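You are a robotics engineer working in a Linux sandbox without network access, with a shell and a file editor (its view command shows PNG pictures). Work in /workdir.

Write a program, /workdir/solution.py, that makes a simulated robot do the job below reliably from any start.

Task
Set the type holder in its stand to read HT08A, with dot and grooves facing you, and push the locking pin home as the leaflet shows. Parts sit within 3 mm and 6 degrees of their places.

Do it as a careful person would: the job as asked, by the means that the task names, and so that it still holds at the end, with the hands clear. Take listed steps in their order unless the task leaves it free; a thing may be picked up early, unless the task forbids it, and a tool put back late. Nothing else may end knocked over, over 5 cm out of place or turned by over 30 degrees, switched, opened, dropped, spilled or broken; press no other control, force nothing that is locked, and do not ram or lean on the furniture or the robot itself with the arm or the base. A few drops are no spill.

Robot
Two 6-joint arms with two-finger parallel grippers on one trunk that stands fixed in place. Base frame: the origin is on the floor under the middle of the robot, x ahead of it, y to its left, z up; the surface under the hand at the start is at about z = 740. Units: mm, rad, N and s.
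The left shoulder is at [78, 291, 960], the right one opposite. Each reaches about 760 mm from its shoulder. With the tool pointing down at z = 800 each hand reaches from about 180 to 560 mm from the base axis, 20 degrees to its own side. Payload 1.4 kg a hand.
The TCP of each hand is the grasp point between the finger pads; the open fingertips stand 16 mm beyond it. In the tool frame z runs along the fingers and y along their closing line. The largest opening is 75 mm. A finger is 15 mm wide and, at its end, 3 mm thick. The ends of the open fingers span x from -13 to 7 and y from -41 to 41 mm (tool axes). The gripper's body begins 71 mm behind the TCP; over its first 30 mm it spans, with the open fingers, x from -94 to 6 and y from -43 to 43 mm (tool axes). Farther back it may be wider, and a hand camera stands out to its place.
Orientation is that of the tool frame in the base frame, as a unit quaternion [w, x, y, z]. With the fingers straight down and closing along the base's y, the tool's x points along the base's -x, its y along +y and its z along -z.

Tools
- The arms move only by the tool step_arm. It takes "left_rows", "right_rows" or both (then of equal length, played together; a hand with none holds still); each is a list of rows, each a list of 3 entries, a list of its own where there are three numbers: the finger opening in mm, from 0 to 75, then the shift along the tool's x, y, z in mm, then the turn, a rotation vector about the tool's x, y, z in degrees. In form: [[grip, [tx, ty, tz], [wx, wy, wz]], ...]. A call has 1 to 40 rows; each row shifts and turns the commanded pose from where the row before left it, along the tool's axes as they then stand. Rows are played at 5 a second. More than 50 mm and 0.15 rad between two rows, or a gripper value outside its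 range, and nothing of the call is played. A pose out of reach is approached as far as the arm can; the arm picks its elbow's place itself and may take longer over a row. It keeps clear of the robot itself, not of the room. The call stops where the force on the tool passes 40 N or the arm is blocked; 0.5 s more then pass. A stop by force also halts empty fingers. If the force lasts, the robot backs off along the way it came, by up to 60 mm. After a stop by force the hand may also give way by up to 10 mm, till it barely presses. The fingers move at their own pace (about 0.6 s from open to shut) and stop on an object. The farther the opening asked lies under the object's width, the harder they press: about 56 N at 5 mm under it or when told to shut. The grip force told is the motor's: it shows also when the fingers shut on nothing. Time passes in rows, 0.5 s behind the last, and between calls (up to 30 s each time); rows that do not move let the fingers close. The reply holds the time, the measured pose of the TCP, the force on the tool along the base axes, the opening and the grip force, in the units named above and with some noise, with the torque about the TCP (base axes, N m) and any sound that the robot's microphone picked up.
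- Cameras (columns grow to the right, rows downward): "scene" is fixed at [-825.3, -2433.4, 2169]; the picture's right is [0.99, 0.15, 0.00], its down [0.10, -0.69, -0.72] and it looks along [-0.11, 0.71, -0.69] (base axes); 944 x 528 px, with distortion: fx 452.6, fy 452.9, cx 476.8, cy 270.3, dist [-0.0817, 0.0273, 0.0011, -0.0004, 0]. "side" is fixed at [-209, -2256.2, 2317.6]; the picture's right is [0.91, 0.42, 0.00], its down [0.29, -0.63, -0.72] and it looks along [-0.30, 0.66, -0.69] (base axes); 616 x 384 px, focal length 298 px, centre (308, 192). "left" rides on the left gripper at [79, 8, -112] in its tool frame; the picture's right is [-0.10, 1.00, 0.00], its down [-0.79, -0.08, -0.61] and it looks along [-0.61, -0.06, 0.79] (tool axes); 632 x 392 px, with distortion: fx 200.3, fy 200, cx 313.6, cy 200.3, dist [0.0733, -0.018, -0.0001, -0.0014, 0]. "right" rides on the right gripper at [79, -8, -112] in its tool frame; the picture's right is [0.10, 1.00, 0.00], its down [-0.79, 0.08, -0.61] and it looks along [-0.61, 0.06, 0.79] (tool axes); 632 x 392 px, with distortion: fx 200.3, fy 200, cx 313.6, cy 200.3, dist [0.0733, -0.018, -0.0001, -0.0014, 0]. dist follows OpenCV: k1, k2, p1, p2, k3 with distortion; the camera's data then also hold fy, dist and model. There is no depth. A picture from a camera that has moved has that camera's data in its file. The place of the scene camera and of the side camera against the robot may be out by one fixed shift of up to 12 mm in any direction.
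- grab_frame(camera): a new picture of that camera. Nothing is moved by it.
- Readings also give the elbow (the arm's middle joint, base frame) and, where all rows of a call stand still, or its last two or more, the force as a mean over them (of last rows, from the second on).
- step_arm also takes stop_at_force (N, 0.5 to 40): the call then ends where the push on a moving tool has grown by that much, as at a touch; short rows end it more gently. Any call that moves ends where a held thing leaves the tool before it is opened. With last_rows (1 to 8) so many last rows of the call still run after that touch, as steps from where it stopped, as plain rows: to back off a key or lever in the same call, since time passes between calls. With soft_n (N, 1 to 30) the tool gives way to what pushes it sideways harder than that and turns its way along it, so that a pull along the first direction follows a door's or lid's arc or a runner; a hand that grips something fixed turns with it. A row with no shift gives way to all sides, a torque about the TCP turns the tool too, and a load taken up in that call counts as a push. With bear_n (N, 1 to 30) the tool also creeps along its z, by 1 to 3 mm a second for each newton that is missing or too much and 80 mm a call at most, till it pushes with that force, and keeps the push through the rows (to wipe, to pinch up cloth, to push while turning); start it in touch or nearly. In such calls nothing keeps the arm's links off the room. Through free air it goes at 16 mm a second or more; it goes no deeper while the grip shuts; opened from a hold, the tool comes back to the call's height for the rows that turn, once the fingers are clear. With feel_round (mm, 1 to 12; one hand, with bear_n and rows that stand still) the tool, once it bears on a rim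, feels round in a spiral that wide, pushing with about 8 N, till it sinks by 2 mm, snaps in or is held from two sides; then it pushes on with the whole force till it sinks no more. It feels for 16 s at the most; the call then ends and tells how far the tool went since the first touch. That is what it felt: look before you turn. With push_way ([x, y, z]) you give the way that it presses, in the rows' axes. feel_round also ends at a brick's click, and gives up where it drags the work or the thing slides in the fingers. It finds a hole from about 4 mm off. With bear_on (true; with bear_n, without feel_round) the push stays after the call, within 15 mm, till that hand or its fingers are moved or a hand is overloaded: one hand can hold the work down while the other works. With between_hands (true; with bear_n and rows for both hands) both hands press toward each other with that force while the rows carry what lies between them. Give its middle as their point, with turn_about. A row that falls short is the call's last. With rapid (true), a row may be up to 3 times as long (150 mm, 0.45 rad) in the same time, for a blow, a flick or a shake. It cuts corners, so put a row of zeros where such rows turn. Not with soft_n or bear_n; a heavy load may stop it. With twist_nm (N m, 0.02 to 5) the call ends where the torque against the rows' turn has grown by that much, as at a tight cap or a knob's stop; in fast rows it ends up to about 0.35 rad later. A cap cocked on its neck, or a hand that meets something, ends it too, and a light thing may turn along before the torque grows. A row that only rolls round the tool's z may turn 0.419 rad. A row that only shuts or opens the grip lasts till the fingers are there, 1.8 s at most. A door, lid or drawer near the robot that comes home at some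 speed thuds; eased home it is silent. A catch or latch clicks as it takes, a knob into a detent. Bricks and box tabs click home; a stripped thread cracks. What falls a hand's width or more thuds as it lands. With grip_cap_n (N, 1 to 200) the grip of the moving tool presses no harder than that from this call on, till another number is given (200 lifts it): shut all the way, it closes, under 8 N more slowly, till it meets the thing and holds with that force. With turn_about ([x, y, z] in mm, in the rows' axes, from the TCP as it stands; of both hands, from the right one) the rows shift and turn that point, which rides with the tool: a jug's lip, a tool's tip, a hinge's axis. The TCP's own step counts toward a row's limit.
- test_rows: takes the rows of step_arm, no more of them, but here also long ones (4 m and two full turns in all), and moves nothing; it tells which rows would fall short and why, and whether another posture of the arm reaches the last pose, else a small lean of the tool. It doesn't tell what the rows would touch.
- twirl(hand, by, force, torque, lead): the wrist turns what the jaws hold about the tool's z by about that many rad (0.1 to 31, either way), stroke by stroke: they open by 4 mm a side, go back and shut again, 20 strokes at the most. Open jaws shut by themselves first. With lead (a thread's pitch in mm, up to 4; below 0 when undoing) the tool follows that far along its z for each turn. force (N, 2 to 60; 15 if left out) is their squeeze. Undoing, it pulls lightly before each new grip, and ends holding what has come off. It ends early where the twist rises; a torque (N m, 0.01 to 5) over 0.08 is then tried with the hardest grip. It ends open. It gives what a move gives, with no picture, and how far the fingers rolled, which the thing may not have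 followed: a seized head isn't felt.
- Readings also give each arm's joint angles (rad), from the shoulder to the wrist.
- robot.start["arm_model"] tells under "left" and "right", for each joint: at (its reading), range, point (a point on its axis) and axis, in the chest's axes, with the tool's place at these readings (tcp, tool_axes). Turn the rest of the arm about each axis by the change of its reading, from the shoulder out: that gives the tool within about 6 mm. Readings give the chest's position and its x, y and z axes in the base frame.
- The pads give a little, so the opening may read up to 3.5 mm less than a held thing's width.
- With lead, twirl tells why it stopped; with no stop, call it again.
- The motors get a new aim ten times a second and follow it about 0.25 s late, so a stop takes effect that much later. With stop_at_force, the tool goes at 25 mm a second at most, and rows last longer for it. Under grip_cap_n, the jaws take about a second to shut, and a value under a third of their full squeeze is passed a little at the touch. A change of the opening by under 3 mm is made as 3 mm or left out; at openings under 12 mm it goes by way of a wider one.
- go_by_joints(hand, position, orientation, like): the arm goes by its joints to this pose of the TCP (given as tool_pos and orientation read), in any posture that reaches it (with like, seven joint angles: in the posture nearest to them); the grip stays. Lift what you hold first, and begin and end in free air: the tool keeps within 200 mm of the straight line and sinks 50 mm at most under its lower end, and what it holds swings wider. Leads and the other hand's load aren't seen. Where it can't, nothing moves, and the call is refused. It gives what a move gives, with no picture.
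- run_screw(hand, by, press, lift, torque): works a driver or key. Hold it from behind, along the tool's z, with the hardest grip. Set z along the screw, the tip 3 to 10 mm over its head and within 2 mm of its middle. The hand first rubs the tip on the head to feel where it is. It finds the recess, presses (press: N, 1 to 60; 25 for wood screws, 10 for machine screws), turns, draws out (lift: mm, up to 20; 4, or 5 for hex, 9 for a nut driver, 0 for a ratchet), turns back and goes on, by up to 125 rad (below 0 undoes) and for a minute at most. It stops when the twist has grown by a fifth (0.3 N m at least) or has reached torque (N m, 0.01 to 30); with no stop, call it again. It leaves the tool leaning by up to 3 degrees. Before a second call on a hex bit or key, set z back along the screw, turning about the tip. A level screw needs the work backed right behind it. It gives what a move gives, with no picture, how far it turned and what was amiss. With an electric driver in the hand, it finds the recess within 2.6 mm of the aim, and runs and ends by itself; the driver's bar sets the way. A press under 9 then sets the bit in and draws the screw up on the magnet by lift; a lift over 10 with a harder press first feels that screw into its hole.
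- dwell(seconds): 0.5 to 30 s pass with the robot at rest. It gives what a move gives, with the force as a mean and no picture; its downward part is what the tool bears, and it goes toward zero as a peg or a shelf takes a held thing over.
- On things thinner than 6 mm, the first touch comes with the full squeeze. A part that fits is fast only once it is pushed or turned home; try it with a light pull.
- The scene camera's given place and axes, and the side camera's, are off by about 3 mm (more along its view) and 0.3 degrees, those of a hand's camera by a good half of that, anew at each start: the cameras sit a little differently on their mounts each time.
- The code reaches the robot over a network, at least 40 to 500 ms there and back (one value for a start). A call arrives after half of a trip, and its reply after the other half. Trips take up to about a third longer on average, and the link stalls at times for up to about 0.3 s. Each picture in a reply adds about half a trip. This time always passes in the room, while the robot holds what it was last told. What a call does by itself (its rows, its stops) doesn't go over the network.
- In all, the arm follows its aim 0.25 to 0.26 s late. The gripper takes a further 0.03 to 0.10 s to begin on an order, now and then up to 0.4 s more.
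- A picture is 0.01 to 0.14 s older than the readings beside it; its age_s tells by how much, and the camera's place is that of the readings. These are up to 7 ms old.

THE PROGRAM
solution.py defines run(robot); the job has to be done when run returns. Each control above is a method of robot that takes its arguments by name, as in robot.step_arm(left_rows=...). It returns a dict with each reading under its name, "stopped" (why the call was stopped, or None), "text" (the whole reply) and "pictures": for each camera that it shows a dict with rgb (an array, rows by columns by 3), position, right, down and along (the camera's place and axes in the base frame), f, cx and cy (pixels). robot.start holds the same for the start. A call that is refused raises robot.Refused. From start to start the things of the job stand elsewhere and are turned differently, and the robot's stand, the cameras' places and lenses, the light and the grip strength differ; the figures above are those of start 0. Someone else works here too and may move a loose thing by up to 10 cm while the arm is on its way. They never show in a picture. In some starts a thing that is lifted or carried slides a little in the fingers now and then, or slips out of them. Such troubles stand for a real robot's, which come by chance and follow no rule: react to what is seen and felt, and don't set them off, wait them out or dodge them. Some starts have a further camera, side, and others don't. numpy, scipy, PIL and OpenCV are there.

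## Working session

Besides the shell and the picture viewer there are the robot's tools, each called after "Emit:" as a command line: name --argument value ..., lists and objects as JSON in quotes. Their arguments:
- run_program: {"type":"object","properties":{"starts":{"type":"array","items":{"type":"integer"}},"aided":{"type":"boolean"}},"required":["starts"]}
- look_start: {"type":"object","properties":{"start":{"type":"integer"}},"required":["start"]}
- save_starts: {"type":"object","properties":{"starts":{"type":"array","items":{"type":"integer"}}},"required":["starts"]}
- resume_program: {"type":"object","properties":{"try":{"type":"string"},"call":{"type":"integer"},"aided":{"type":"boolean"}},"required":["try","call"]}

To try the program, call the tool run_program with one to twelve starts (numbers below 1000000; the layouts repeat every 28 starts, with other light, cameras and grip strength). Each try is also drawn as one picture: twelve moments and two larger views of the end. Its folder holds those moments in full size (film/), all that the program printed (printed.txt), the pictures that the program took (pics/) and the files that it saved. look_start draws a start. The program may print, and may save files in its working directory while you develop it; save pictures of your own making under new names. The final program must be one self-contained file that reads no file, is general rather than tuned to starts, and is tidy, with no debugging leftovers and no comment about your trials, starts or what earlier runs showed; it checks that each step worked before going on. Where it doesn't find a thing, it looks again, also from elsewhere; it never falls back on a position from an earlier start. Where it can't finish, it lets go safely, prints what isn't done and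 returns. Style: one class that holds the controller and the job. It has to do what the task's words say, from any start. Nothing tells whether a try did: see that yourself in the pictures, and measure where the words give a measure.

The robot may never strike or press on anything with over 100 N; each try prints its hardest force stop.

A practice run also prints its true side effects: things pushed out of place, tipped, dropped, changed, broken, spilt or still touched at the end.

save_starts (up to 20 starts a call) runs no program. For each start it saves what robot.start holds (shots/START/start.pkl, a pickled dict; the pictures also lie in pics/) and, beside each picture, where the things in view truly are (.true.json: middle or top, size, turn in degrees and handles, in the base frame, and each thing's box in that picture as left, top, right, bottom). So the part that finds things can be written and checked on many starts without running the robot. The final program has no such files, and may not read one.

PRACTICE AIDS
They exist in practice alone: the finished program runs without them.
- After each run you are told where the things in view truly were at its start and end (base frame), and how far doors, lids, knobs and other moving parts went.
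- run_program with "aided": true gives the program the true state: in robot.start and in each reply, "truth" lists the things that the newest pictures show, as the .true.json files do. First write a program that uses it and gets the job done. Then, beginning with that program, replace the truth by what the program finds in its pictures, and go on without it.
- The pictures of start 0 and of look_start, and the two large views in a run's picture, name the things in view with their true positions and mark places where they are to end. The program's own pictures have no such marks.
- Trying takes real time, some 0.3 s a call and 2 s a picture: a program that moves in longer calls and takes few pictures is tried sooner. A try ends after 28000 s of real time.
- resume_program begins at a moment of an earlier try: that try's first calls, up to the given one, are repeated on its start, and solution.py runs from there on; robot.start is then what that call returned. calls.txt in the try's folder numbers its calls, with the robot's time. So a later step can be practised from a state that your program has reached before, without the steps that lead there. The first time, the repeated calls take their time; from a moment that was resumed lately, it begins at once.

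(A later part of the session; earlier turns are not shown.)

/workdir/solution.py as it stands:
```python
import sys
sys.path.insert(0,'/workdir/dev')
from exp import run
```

View /workdir/pics/m.png

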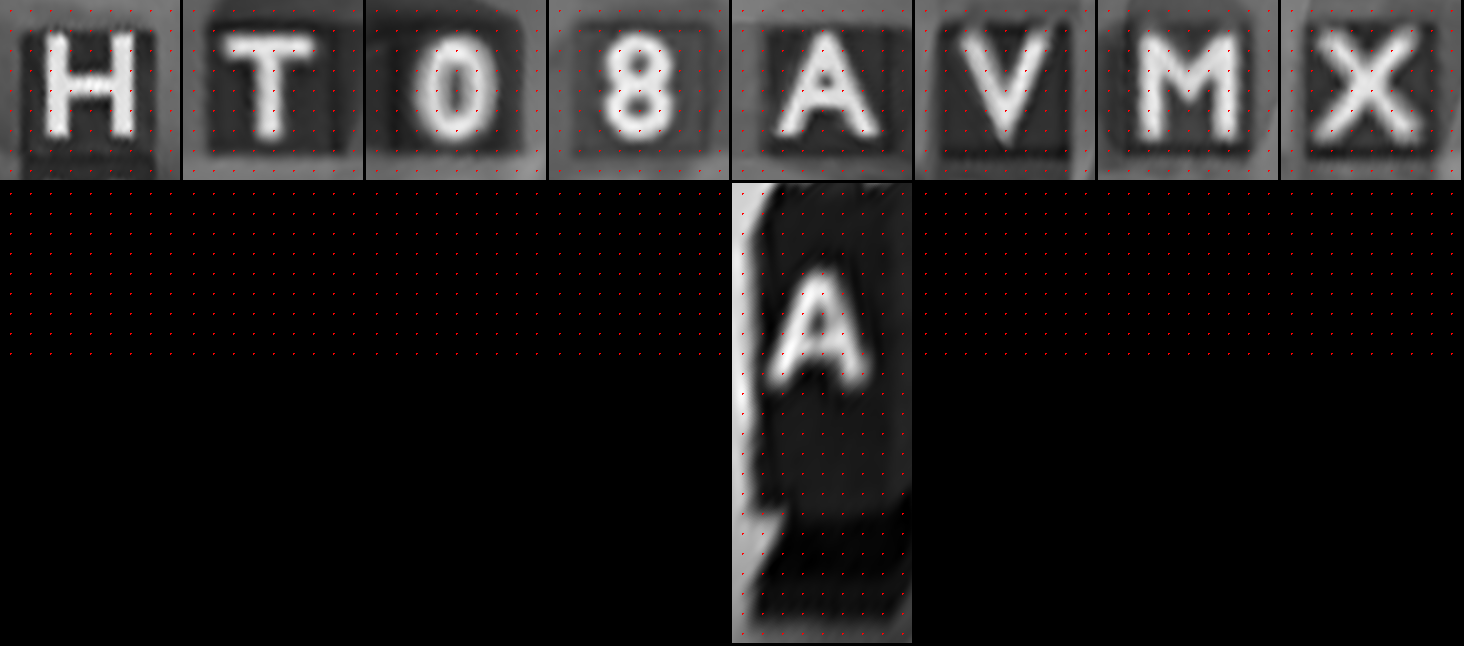

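```bash
cd /workdir; ls; wc -l src/*.py dev/*.py; cat dev/build.py; cat src/a_geom.py
```

```text
dev
mont.py
pics
runs
shots
solution.py
src
start0
summ.py
   195 src/a_geom.py
   178 src/b_cam.py
   123 src/c_hand.py
   250 src/d_shape.py
   259 src/e_room.py
   264 src/m_ctrl.py
    80 dev/ba0.py
    37 dev/base.py
     4 dev/build.py
   107 dev/cal.py
    81 dev/dbg.py
    96 dev/edge.py
     5 dev/exp.py
    45 dev/kin.py
    14 dev/plot.py
    21 dev/rect.py
    11 dev/shapes0.py
  1269 dev/sol.py
    41 dev/survey_opt.py
    13 dev/tmp1.py
    11 dev/tmp2.py
    25 dev/tmp3.py
    27 dev/vis0.py
    77 dev/xb.py
    17 dev/xi.py
  3250 total
import glob,sys
src=''.join(open(f).read() for f in sorted(glob.glob('/workdir/src/[a-z]_*.py')))
open('/workdir/dev/sol.py','w').write(src)
if 'final' in sys.argv: open('/workdir/solution.py','w').write(src)
"""Sets the type holder in its stand to read HT08A and locks it with the pin."""
from functools import lru_cache
from types import SimpleNamespace as Record

import cv2
import numpy as np
from scipy import ndimage, sparse
from scipy.spatial import cKDTree
from scipy.spatial.transform import Rotation

TABLE = 740.0
SHOULDER_Z = 960.0
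HANDS = ("left", "right")
EX, EY, EZ = np.eye(3)


# ---------------------------------------------------------------- frames

def unit(v):
    v = np.asarray(v, float)
    return v / (np.linalg.norm(v, axis=-1, keepdims=True) + 1e-12)


def norm(v):
    return np.linalg.norm(v, axis=-1)


def shift(x=0.0, y=0.0, z=0.0):
    x, y, z = np.broadcast_arrays(x, y, z)
    M = np.zeros(x.shape + (4, 4)) + np.eye(4)
    M[..., 0, 3], M[..., 1, 3], M[..., 2, 3] = x, y, z
    return M


def spin(axis, angle):
    """Turn(s) by angle (rad) about coordinate axis 0, 1 or 2."""
    angle = np.asarray(angle, float)
    i, j = (axis + 1) % 3, (axis + 2) % 3
    M = np.zeros(angle.shape + (4, 4)) + np.eye(4)
    M[..., i, i] = M[..., j, j] = np.cos(angle)
    M[..., j, i] = np.sin(angle)
    M[..., i, j] = -np.sin(angle)
    return M


def rx(degrees):
    return spin(0, np.radians(degrees))


def ry(degrees):
    return spin(1, np.radians(degrees))


def rz(degrees):
    return spin(2, np.radians(degrees))


def frame(R, p=(0, 0, 0)):
    M = np.eye(4)
    M[:3, :3], M[:3, 3] = R, p
    return M


def axes_frame(axes, p):
    u, _, v = np.linalg.svd(np.array(axes, float).T)
    return frame(u @ v, p)


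def rotation(vector):
    return cv2.Rodrigues(np.array(vector, float).reshape(3, 1))[0]


def rotation_vector(R):
    return Rotation.from_matrix(R[..., :3, :3]).as_rotvec()


def angle_between(A, B):
    """Degrees of turn between frames."""
    trace = np.sum(A[..., :3, :3] * B[..., :3, :3], axis=(-1, -2))
    return np.degrees(np.arccos(np.clip((trace - 1) / 2, -1, 1)))


def inv(M):
    return np.linalg.inv(M)


def apply(M, P):
    return np.asarray(P, float) @ np.swapaxes(M[..., :3, :3], -1, -2) + (
        M[:3, 3] if M.ndim == 2 else M[..., None, :3, 3])


def twisted(M, x):
    """M shifted by x[:3] and turned about its own origin by x[3:], both in base axes."""
    return frame(rotation(x[3:6]) @ M[:3, :3], M[:3, 3] + x[:3])


def twist_between(A, B):
    return np.r_[B[:3, 3] - A[:3, 3], rotation_vector(B[:3, :3] @ A[:3, :3].T)]


def between(A, B, count):
    """So many frames evenly on the way from A to B, the last being B."""
    return [twisted(A, twist_between(A, B) * i / count) for i in range(1, count + 1)]


def leaning(x, y, z, yaw=0, forward=0, sideways=0):
    """Tool pose(s) with the fingers down, leaning forward and sideways, then turned."""
    return shift(x, y, z) @ rz(yaw) @ ry(-np.asarray(forward)) @ rx(sideways) @ ry(180)


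def lattice(*ranges):
    return np.stack(np.meshgrid(*ranges, indexing="ij"), axis=-1).reshape(-1, len(ranges))


def skew(w):
    return np.cross(np.eye(3), w[..., None, :])


# ---------------------------------------------------------------- the arms

JOINT_AXES = (2, 1, 1, 1, 0, 2)


def arm_geometry(model):
    """Link offsets and joint ranges of an arm; every joint is zero with the arm straight up."""
    used = [0, 1, 3, 4, 5, 6]
    point = np.array(model["point"])[used] + SHOULDER_Z * EZ
    axis = unit(np.array(model["axis"])[used])
    tool = axes_frame(model["tool_axes"], np.array(model["tcp"]) + SHOULDER_Z * EZ)
    wrist = point[4] + axis[4] * ((point[5] - point[4]) @ axis[4])
    lengths = norm(np.diff(np.vstack([point[1:4], wrist]), axis=0))
    links = [np.r_[point[0, :2], point[1, 2]], norm((point[1] - point[0])[:2]) * EX,
             *(lengths[:, None] * EZ), 0 * EZ, -apply(inv(tool), wrist)]
    arm = Record(links=np.array(links), limits=np.tile([-9.0, 9.0], (6, 1)))
    q = solve_joints(arm, tool)[0]
    sign = np.sign(np.sum(joint_axes(link_frames(arm, q)) * axis, axis=1))
    play = np.array(model["range"])[used] - np.array(model["at"])[used, None]
    arm.limits = np.sort(q[:, None] + sign[:, None] * play, axis=1)
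    return arm


def link_frames(arm, q):
    """The frames of the six joints and of the tool."""
    M, frames = np.eye(4), []
    for i, axis in enumerate(JOINT_AXES):
        M = M @ shift(*arm.links[i]) @ spin(axis, q[..., i])
        frames.append(M)
    return np.stack(frames + [M @ shift(*arm.links[6])], axis=-3)


def tool_pose(arm, q):
    return link_frames(arm, q)[..., 6, :, :]


def joint_axes(frames):
    return np.stack([frames[..., i, :3, a] for i, a in enumerate(JOINT_AXES)], axis=-2)


def jacobian(frames, point):
    axes = joint_axes(frames)
    return np.vstack([np.cross(axes, point - frames[:6, :3, 3]).T, axes.T])


def solve_joints(arm, M):
    """Joint angles for tool pose(s) M and their margin (rad) to the limits, < 0 out of reach."""
    wrist = M[..., :3, 3] - M[..., :3, :3] @ arm.links[6] - arm.links[0]
    turn = np.arctan2(wrist[..., 1], wrist[..., 0])
    R = spin(2, -turn) @ M
    pitch = np.arctan2(R[..., 0, 2], R[..., 2, 2]) % (2 * np.pi)
    upper, fore, hand = arm.links[2:5, 2]
    out = norm(wrist[..., :2]) - arm.links[1, 0] - hand * np.sin(pitch)
    up = wrist[..., 2] - hand * np.cos(pitch)
    cosine = (out ** 2 + up ** 2 - upper ** 2 - fore ** 2) / (2 * upper * fore)
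    elbow = np.arccos(np.clip(cosine, -1, 1))
    shoulder = np.arctan2(out, up) - np.arctan2(fore * np.sin(elbow), upper + fore * np.cos(elbow))
    q = np.stack([turn, shoulder, elbow, pitch - shoulder - elbow,
                  -np.arcsin(np.clip(R[..., 1, 2], -1, 1)),
                  np.arctan2(R[..., 1, 0], R[..., 1, 1])], axis=-1)
    margin = np.minimum(q - arm.limits[:, 0], arm.limits[:, 1] - q).min(axis=-1)
    return q, np.minimum(margin, np.minimum(elbow - 0.25, 4 * (0.97 - cosine)))


def gravity_load(frames):
    """Rough torque (N m) of the arm's weight on each joint."""
    p = frames[:, :3, 3]
    masses = [(1.5, (p[1] + p[2]) / 2, 2), (1.0, (p[2] + p[3]) / 2, 3), (0.4, p[3], 4),
              (0.4, p[4], 5), (0.9, apply(frames[6], [-30, 0, -95]), 6)]
    axes = joint_axes(frames)
    return sum(9.81e-3 * kg * np.sum(np.cross(at - p[:6], -EZ) * axes, axis=1) * (np.arange(6) < n)
               for kg, at, n in masses)


def read_pose(reply, hand):
    w, x, y, z = reply[hand + "_orientation"]
    return frame(Rotation.from_quat([x, y, z, w]).as_matrix(), reply[hand + "_tool_pos"])
```

```bash
cd /workdir; cat src/b_cam.py src/c_hand.py
```

```text
# ---------------------------------------------------------------- cameras

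def camera_pose(picture):
    return axes_frame([picture["right"], picture["down"], picture["along"]], picture["position"])


def lens_of(picture):
    return Record(f=np.array([picture["f"], picture.get("fy", picture["f"])]),
                  centre=np.array([picture["cx"], picture["cy"]]),
                  dist=list(picture.get("dist", [0] * 5))[:4], size=picture["rgb"].shape[1::-1])


def distort(lens, x, y):
    k1, k2, p1, p2 = lens.dist
    r2 = x * x + y * y
    gain = 1 + r2 * (k1 + k2 * r2)
    return (x * gain + 2 * p1 * x * y + p2 * (r2 + 2 * x * x),
            y * gain + 2 * p2 * x * y + p1 * (r2 + 2 * y * y))


def to_pixels(lens, Q):
    """Pixels of points in the camera's frame; far outside the picture if it can't see them."""
    z = np.maximum(Q[..., 2], 1e-3)
    x, y = np.clip(Q[..., 0] / z, -9, 9), np.clip(Q[..., 1] / z, -9, 9)
    uv = np.stack(distort(lens, x, y), axis=-1) * lens.f.astype(x.dtype) + lens.centre.astype(x.dtype)
    uv[(z < 1) | (x * x + y * y > 3.6)] = -1000
    return uv.astype(np.float32)


def project(view, P):
    return to_pixels(view.lens, (P - view.pose[:3, 3]) @ view.pose[:3, :3])


def to_rays(lens, uv):
    target = (np.asarray(uv, float) - lens.centre) / lens.f
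    xy = target.copy()
    for _ in range(8):
        xy += 0.9 * (target - np.stack(distort(lens, xy[..., 0], xy[..., 1]), axis=-1))
    return np.concatenate([xy, np.ones(xy.shape[:-1] + (1,))], axis=-1)


def rays(view, uv):
    return unit(to_rays(view.lens, uv) @ view.pose[:3, :3].T)


def at_height(view, uv, z):
    d = rays(view, uv)
    return view.pose[:3, 3] + d * ((z - view.pose[2, 3]) / np.minimum(d[..., 2], -1e-3))[..., None]


def sample(image, uv, how=cv2.INTER_LINEAR):
    """Picture values at any array of pixel places; 0 outside."""
    flat = np.asarray(uv, np.float32).reshape(-1, 2)
    padded = np.zeros((len(flat) // 512 * 512 + 512, 2), np.float32)
    padded[:len(flat)] = flat
    values = cv2.remap(image, padded.reshape(-1, 512, 2), None, how)
    return values.reshape((-1,) + image.shape[2:])[:len(flat)].reshape(uv.shape[:-1] + image.shape[2:])


def lookup(mask, uv):
    return sample(mask, uv, cv2.INTER_NEAREST)


def blur(image, sigma):
    return cv2.GaussianBlur(np.asarray(image, np.float32), (0, 0), sigma)


def erode(mask, size):
    return cv2.erode(mask.astype(np.uint8), np.ones((size, size), np.uint8))


def dilate(mask, size):
    return cv2.dilate(mask.astype(np.uint8), np.ones((size, size), np.uint8))


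def peak_offset(before, peak, after):
    return 0.5 * (before - after) / (before - 2 * peak + after - 1e-9)


# ---------------------------------------------------------------- self-calibration
# An arm's errors: joint offsets, camera mount, sag under load and backlash, six numbers each.

ERROR_SPREAD = np.r_[np.radians([2.0] * 6), [1.2] * 3, np.radians([0.2] * 3),
                     np.radians([0.01, 0.2, 0.2, 1, 1, 1]), np.radians([0.1] * 6)]
JOINT_SCATTER = np.radians([0.06, 0.06, 0.06, 0.12, 0.12, 0.12])


def joint_error(arm, load, lag):
    return arm.errors[:6] + arm.errors[12:18] * load + arm.errors[18:] * lag


def true_mount(arm):
    return arm.mount @ frame(rotation(arm.errors[9:12]), arm.errors[6:9])


def place_view(arm, view):
    """Puts the view where the arm's errors say; gives the derivatives by them and by the joints."""
    frames = link_frames(arm, view.q + joint_error(arm, view.load, view.lag) + view.scatter)
    view.tool = frames[6]
    view.pose = view.tool @ true_mount(arm)
    by_joint = jacobian(frames, view.pose[:3, 3])
    by_mount = np.kron(np.eye(2), view.pose[:3, :3])
    return np.hstack([by_joint, by_mount, by_joint * view.load, by_joint * view.lag]), by_joint


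def match_table(views, reach, cell, step, half=16):
    """Rows (view, view, ray, ray) that meet on the same spot of the table's mottled top."""
    x, y = np.meshgrid(np.arange(120, 750, cell), np.arange(-330, 470, cell), indexing="ij")
    ground = np.stack([x, y, np.full_like(x, TABLE)], axis=-1).astype(np.float32)

    def flattened(view):
        uv = project(view, ground)
        eye = view.pose[:3, 3]
        mask = (lookup(view.table, uv) * (norm(ground - eye) < 2.2 * (eye[2] - TABLE))).astype(np.float32)
        shade = sample(view.shade, uv) * mask
        fine, coarse = (blur(shade, s) / (blur(mask, s) + 1e-4) for s in (0.8, 4))
        return np.clip(fine - coarse, -0.04, 0.04) * mask, cv2.blur(mask, (2 * half + 1,) * 2)

    flat = [flattened(view) for view in views]
    rim, matches = half + reach, [np.zeros((0, 8))]
    for i, (texture, cover) in enumerate(flat):
        spots = rim + step * np.argwhere(cover[rim:-rim:step, rim:-rim:step] > 0.8)
        for j in range(i + 1, len(views)):
            pairs = []
            for a, b in spots[flat[j][1][spots[:, 0], spots[:, 1]] > 0.6]:
                score = cv2.matchTemplate(flat[j][0][a - rim:a + rim + 1, b - rim:b + rim + 1],
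                                          texture[a - half:a + half + 1, b - half:b + half + 1],
                                          cv2.TM_CCORR_NORMED)
                _, best, _, (v, u) = cv2.minMaxLoc(score)
                if best > 0.65 and 0 < u < 2 * reach and 0 < v < 2 * reach:
                    moved = [u + peak_offset(*score[u - 1:u + 2, v]) - reach,
                             v + peak_offset(*score[u, v - 1:v + 2]) - reach, 0]
                    pairs.append([ground[a, b], ground[a, b] + cell * np.array(moved)])
            if pairs:
                seen = [apply(inv(views[k].pose), P) for k, P in zip((i, j), np.swapaxes(pairs, 0, 1))]
                matches.append(np.c_[np.tile([i, j], (len(pairs), 1)), seen[0], seen[1]])
    return np.vstack(matches)


def adjust_errors(arms, views, matches, sigma):
    """Fits the arms' errors to the matches; gives the miss (mm) of each match."""
    n, count = len(matches), len(views)
    first, second = matches[:, 0].astype(int), matches[:, 1].astype(int)
    prior = 1 / np.r_[ERROR_SPREAD, ERROR_SPREAD, np.tile(JOINT_SCATTER, count)] ** 2
    columns = np.c_[first[:, None] * 6 + np.arange(6), second[:, None] * 6 + np.arange(6)]
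    for _ in range(8):
        chain = np.zeros((6 * count, len(prior)))
        for i, view in enumerate(views):
            rows, k = slice(6 * i, 6 * i + 6), 24 * HANDS.index(view.hand)
            chain[rows, k:k + 24], chain[rows, 48 + 6 * i:54 + 6 * i] = place_view(arms[view.hand], view)
        poses = np.array([view.pose for view in views])

        def landing(index, ray):
            d = np.einsum("nij,nj->ni", poses[index, :3, :3], ray)
            way = d * ((TABLE - poses[index, 2, 3]) / d[:, 2])[:, None]
            along = np.eye(2, 3) - (d[:, :2] / d[:, 2:])[:, :, None] * EZ
            return (poses[index, :3, 3] + way)[:, :2], np.concatenate([along, -along @ skew(way)], axis=2)

        (a, Ja), (b, Jb) = landing(first, matches[:, 2:5]), landing(second, matches[:, 5:8])
        height = (poses[first, 2, 3] + poses[second, 2, 3] - 2 * TABLE)[:, None]
        scale = 540 / height / sigma
        miss = (a - b) * scale
        J = np.concatenate([Ja, -Jb], axis=2) * scale[:, :, None]
        J[:, :, [2, 8]] -= (miss / height)[:, :, None]
        J = sparse.csr_matrix((J.ravel(), (np.repeat(np.arange(2 * n), 12), np.repeat(columns, 2, 0).ravel())),
                              shape=(2 * n, 6 * count))
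        weight = np.repeat(1 / (1 + norm(miss) ** 2), 2)
        x = np.concatenate([arms[hand].errors for hand in HANDS] + [view.scatter for view in views])
        H = chain.T @ (J.T @ sparse.diags(weight) @ J).toarray() @ chain + np.diag(prior)
        x -= np.linalg.solve(H, chain.T @ (J.T @ (weight * miss.ravel())) + prior * x)
        arms["left"].errors, arms["right"].errors = x[:24], x[24:48]
        for view, scatter in zip(views, x[48:].reshape(-1, 6)):
            view.scatter = scatter
    for view in views:
        place_view(arms[view.hand], view)
    return norm(miss) * sigma


# ---------------------------------------------------------------- the hand's own shape

# A finger from tip to root: z, far edge in x, thickness (tool frame, mm).
FINGER = np.array([(15, -7, 3), (0, -20, 5.5), (-13, -33, 8), (-32, -56, 16), (-42, -87, 20),
                   (-53, -96, 25), (-70, -96, 25)])
FINGER_BACK = 7.0
HAND_BOXES = [((-95, -44, -101), (7, 44, -68)), ((-80, -36, -145), (-8, 36, -101)),
              ((-8, -24, -135), (70, 24, -112)), ((64, -30, -146), (101, 30, -101)),
              ((-82, -40, -205), (-6, 40, -145))]
HAND_OUTLINE = np.array([((-96, -62, -205), (7, 62, -32)), ((-56, -54, -32), (7, 54, 15)),
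                         ((7, -30, -146), (101, 30, -101))], float)
TRUNK = np.array([((-110, -490, 830), (150, 490, 902)), ((-110, -40, 900), (-20, 40, 1500)),
                  ((20, 250, 900), (130, 350, 1020)), ((20, -350, 900), (130, -250, 1020))], float)


def spaced(a, b, gap):
    return np.linspace(a, b, max(2, int(np.ceil(np.max(np.abs(np.subtract(b, a))) / gap)) + 1))


def box_skin(low, high, gap):
    P = np.stack(np.meshgrid(*[spaced(a, b, gap) for a, b in zip(low, high)]), axis=-1).reshape(-1, 3)
    return P[np.any((P == low) | (P == high), axis=1)]


def hand_pieces(opening, gap=10.0):
    """Points on the convex pieces of a hand."""
    pieces = []
    for side in (-1, 1):
        for a, b in zip(FINGER, FINGER[1:]):
            fine = gap * (0.6 if b[0] > -20 else 1.2)
            pieces.append(np.array([(x, side * (opening / 2 + y), z)
                                    for z, edge, thick in spaced(a, b, 1.5 * fine)
                                    for x in spaced(edge, FINGER_BACK, fine) for y in (0, thick)]))
    return pieces + [box_skin(low, high, 1.6 * gap) for low, high in HAND_BOXES]


@lru_cache(maxsize=None)
def hand_points(opening):
    """Points on a hand and the room to allow round each."""
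    P = np.unique(np.vstack(hand_pieces(opening, 9.0)[:4] + hand_pieces(opening, 9.0)[6:10]
                            + hand_pieces(opening, 14.0)[4:6] + hand_pieces(opening, 14.0)[10:]), axis=0)
    return P, np.interp(P[:, 2], (-70, -10, 5), (7, 2, 0))


def box_distance(P, boxes):
    """How far points lie outside the nearest of some boxes."""
    d = np.abs(P[..., None, :] - boxes.mean(axis=1)) - (boxes[:, 1] - boxes[:, 0]) / 2
    return (norm(np.maximum(d, 0)) + np.minimum(d.max(axis=-1), 0)).min(axis=-1)


def fill_hull(mask, uv):
    uv = uv[uv[:, 0] > -900]
    if len(uv) > 2:
        cv2.fillConvexPoly(mask, cv2.convexHull(np.round(uv).astype(np.int32)), 1)


def own_hand_mask(lens, mount, opening):
    mask = np.zeros(lens.size[::-1], np.uint8)
    for piece in hand_pieces(opening, 7.0)[:-3]:
        fill_hull(mask, to_pixels(lens, apply(inv(mount), piece)))
    return dilate(mask, 5)


def arm_beads(frames):
    """Centres and radii of balls that cover an arm from the shoulder to the wrist."""
    p = frames[..., :3, 3]
    t = np.linspace(0, 1, 6)[:, None]
    beads = [p[..., i, None, :] * (1 - t) + p[..., i + 1, None, :] * t for i in (1, 2)]
    return np.concatenate(beads + [p[..., 4:5, :]], axis=-2), np.r_[[50.0] * 6, 62, 60, 55, 50, 45, 42, 45]


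def other_arm_mask(view, frames, opening):
    mask = np.zeros(view.lens.size[::-1], np.uint8)
    for piece in hand_pieces(opening):
        fill_hull(mask, project(view, apply(frames[6], piece)))
    ball = unit(box_skin((-1, -1, -1), (1, 1, 1), 0.5))
    for centre, radius in zip(*arm_beads(frames)):
        fill_hull(mask, project(view, centre + radius * ball))
    return dilate(mask, 5)


# ---------------------------------------------------------------- colours

def add_colours(view):
    logs = np.log(blur(view.rgb, 0.8) + 3)
    view.shade = logs.mean(axis=2)
    logs = blur(logs, 0.8)
    view.hue = logs[..., :2] - logs[..., 1:]


def table_pixels(view):
    x, y = np.meshgrid(np.arange(200, 620, 5), np.arange(-200, 380, 5))
    uv = project(view, np.stack([x, y, 0 * x + TABLE], axis=-1).reshape(-1, 3))
    return uv[lookup(view.clear, uv) > 0]


def table_hue(views):
    """The commonest hue over the work area."""
    hues = np.vstack([sample(view.hue, table_pixels(view)) for view in views])
    hue = np.median(hues, axis=0)
    for _ in range(6):
        hue = hues[np.all(np.abs(hues - hue) < [0.04, 0.06], axis=1)].mean(axis=0)
    return hue


UNSEEN, BARE, WOOD, BLACK, BRASS, RED, OTHER, KNOWN = range(8)


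def mark_table(view, hue):
    """Sorts the pixels by colour."""
    tint = view.hue - hue.astype(np.float32)
    warm, yellow = tint[..., 0], tint[..., 1]
    like = (np.abs(warm) < 0.06) & (np.abs(yellow) < 0.085) & (view.shade > np.log(40)) & (view.clear > 0)
    view.table = erode(dilate(erode(like, 5), 5), 5)
    view.bright = np.median(view.shade[view.table > 0]) if view.table.any() else np.log(120)
    light = view.shade - view.bright
    steep = norm(np.dstack(np.gradient(view.shade))) > 0.055
    view.kinds = (view.clear * np.select(
        [light < -0.95, warm > 0.75, (yellow > 0.45) & (yellow > 2 * warm + 0.15), (warm > 0.12) & (yellow > 0.1),
         dilate(erode(like & ~steep & (light > -0.6), 3), 3) > 0],
        [BLACK, RED, BRASS, WOOD, BARE], OTHER)).astype(np.uint8)
```

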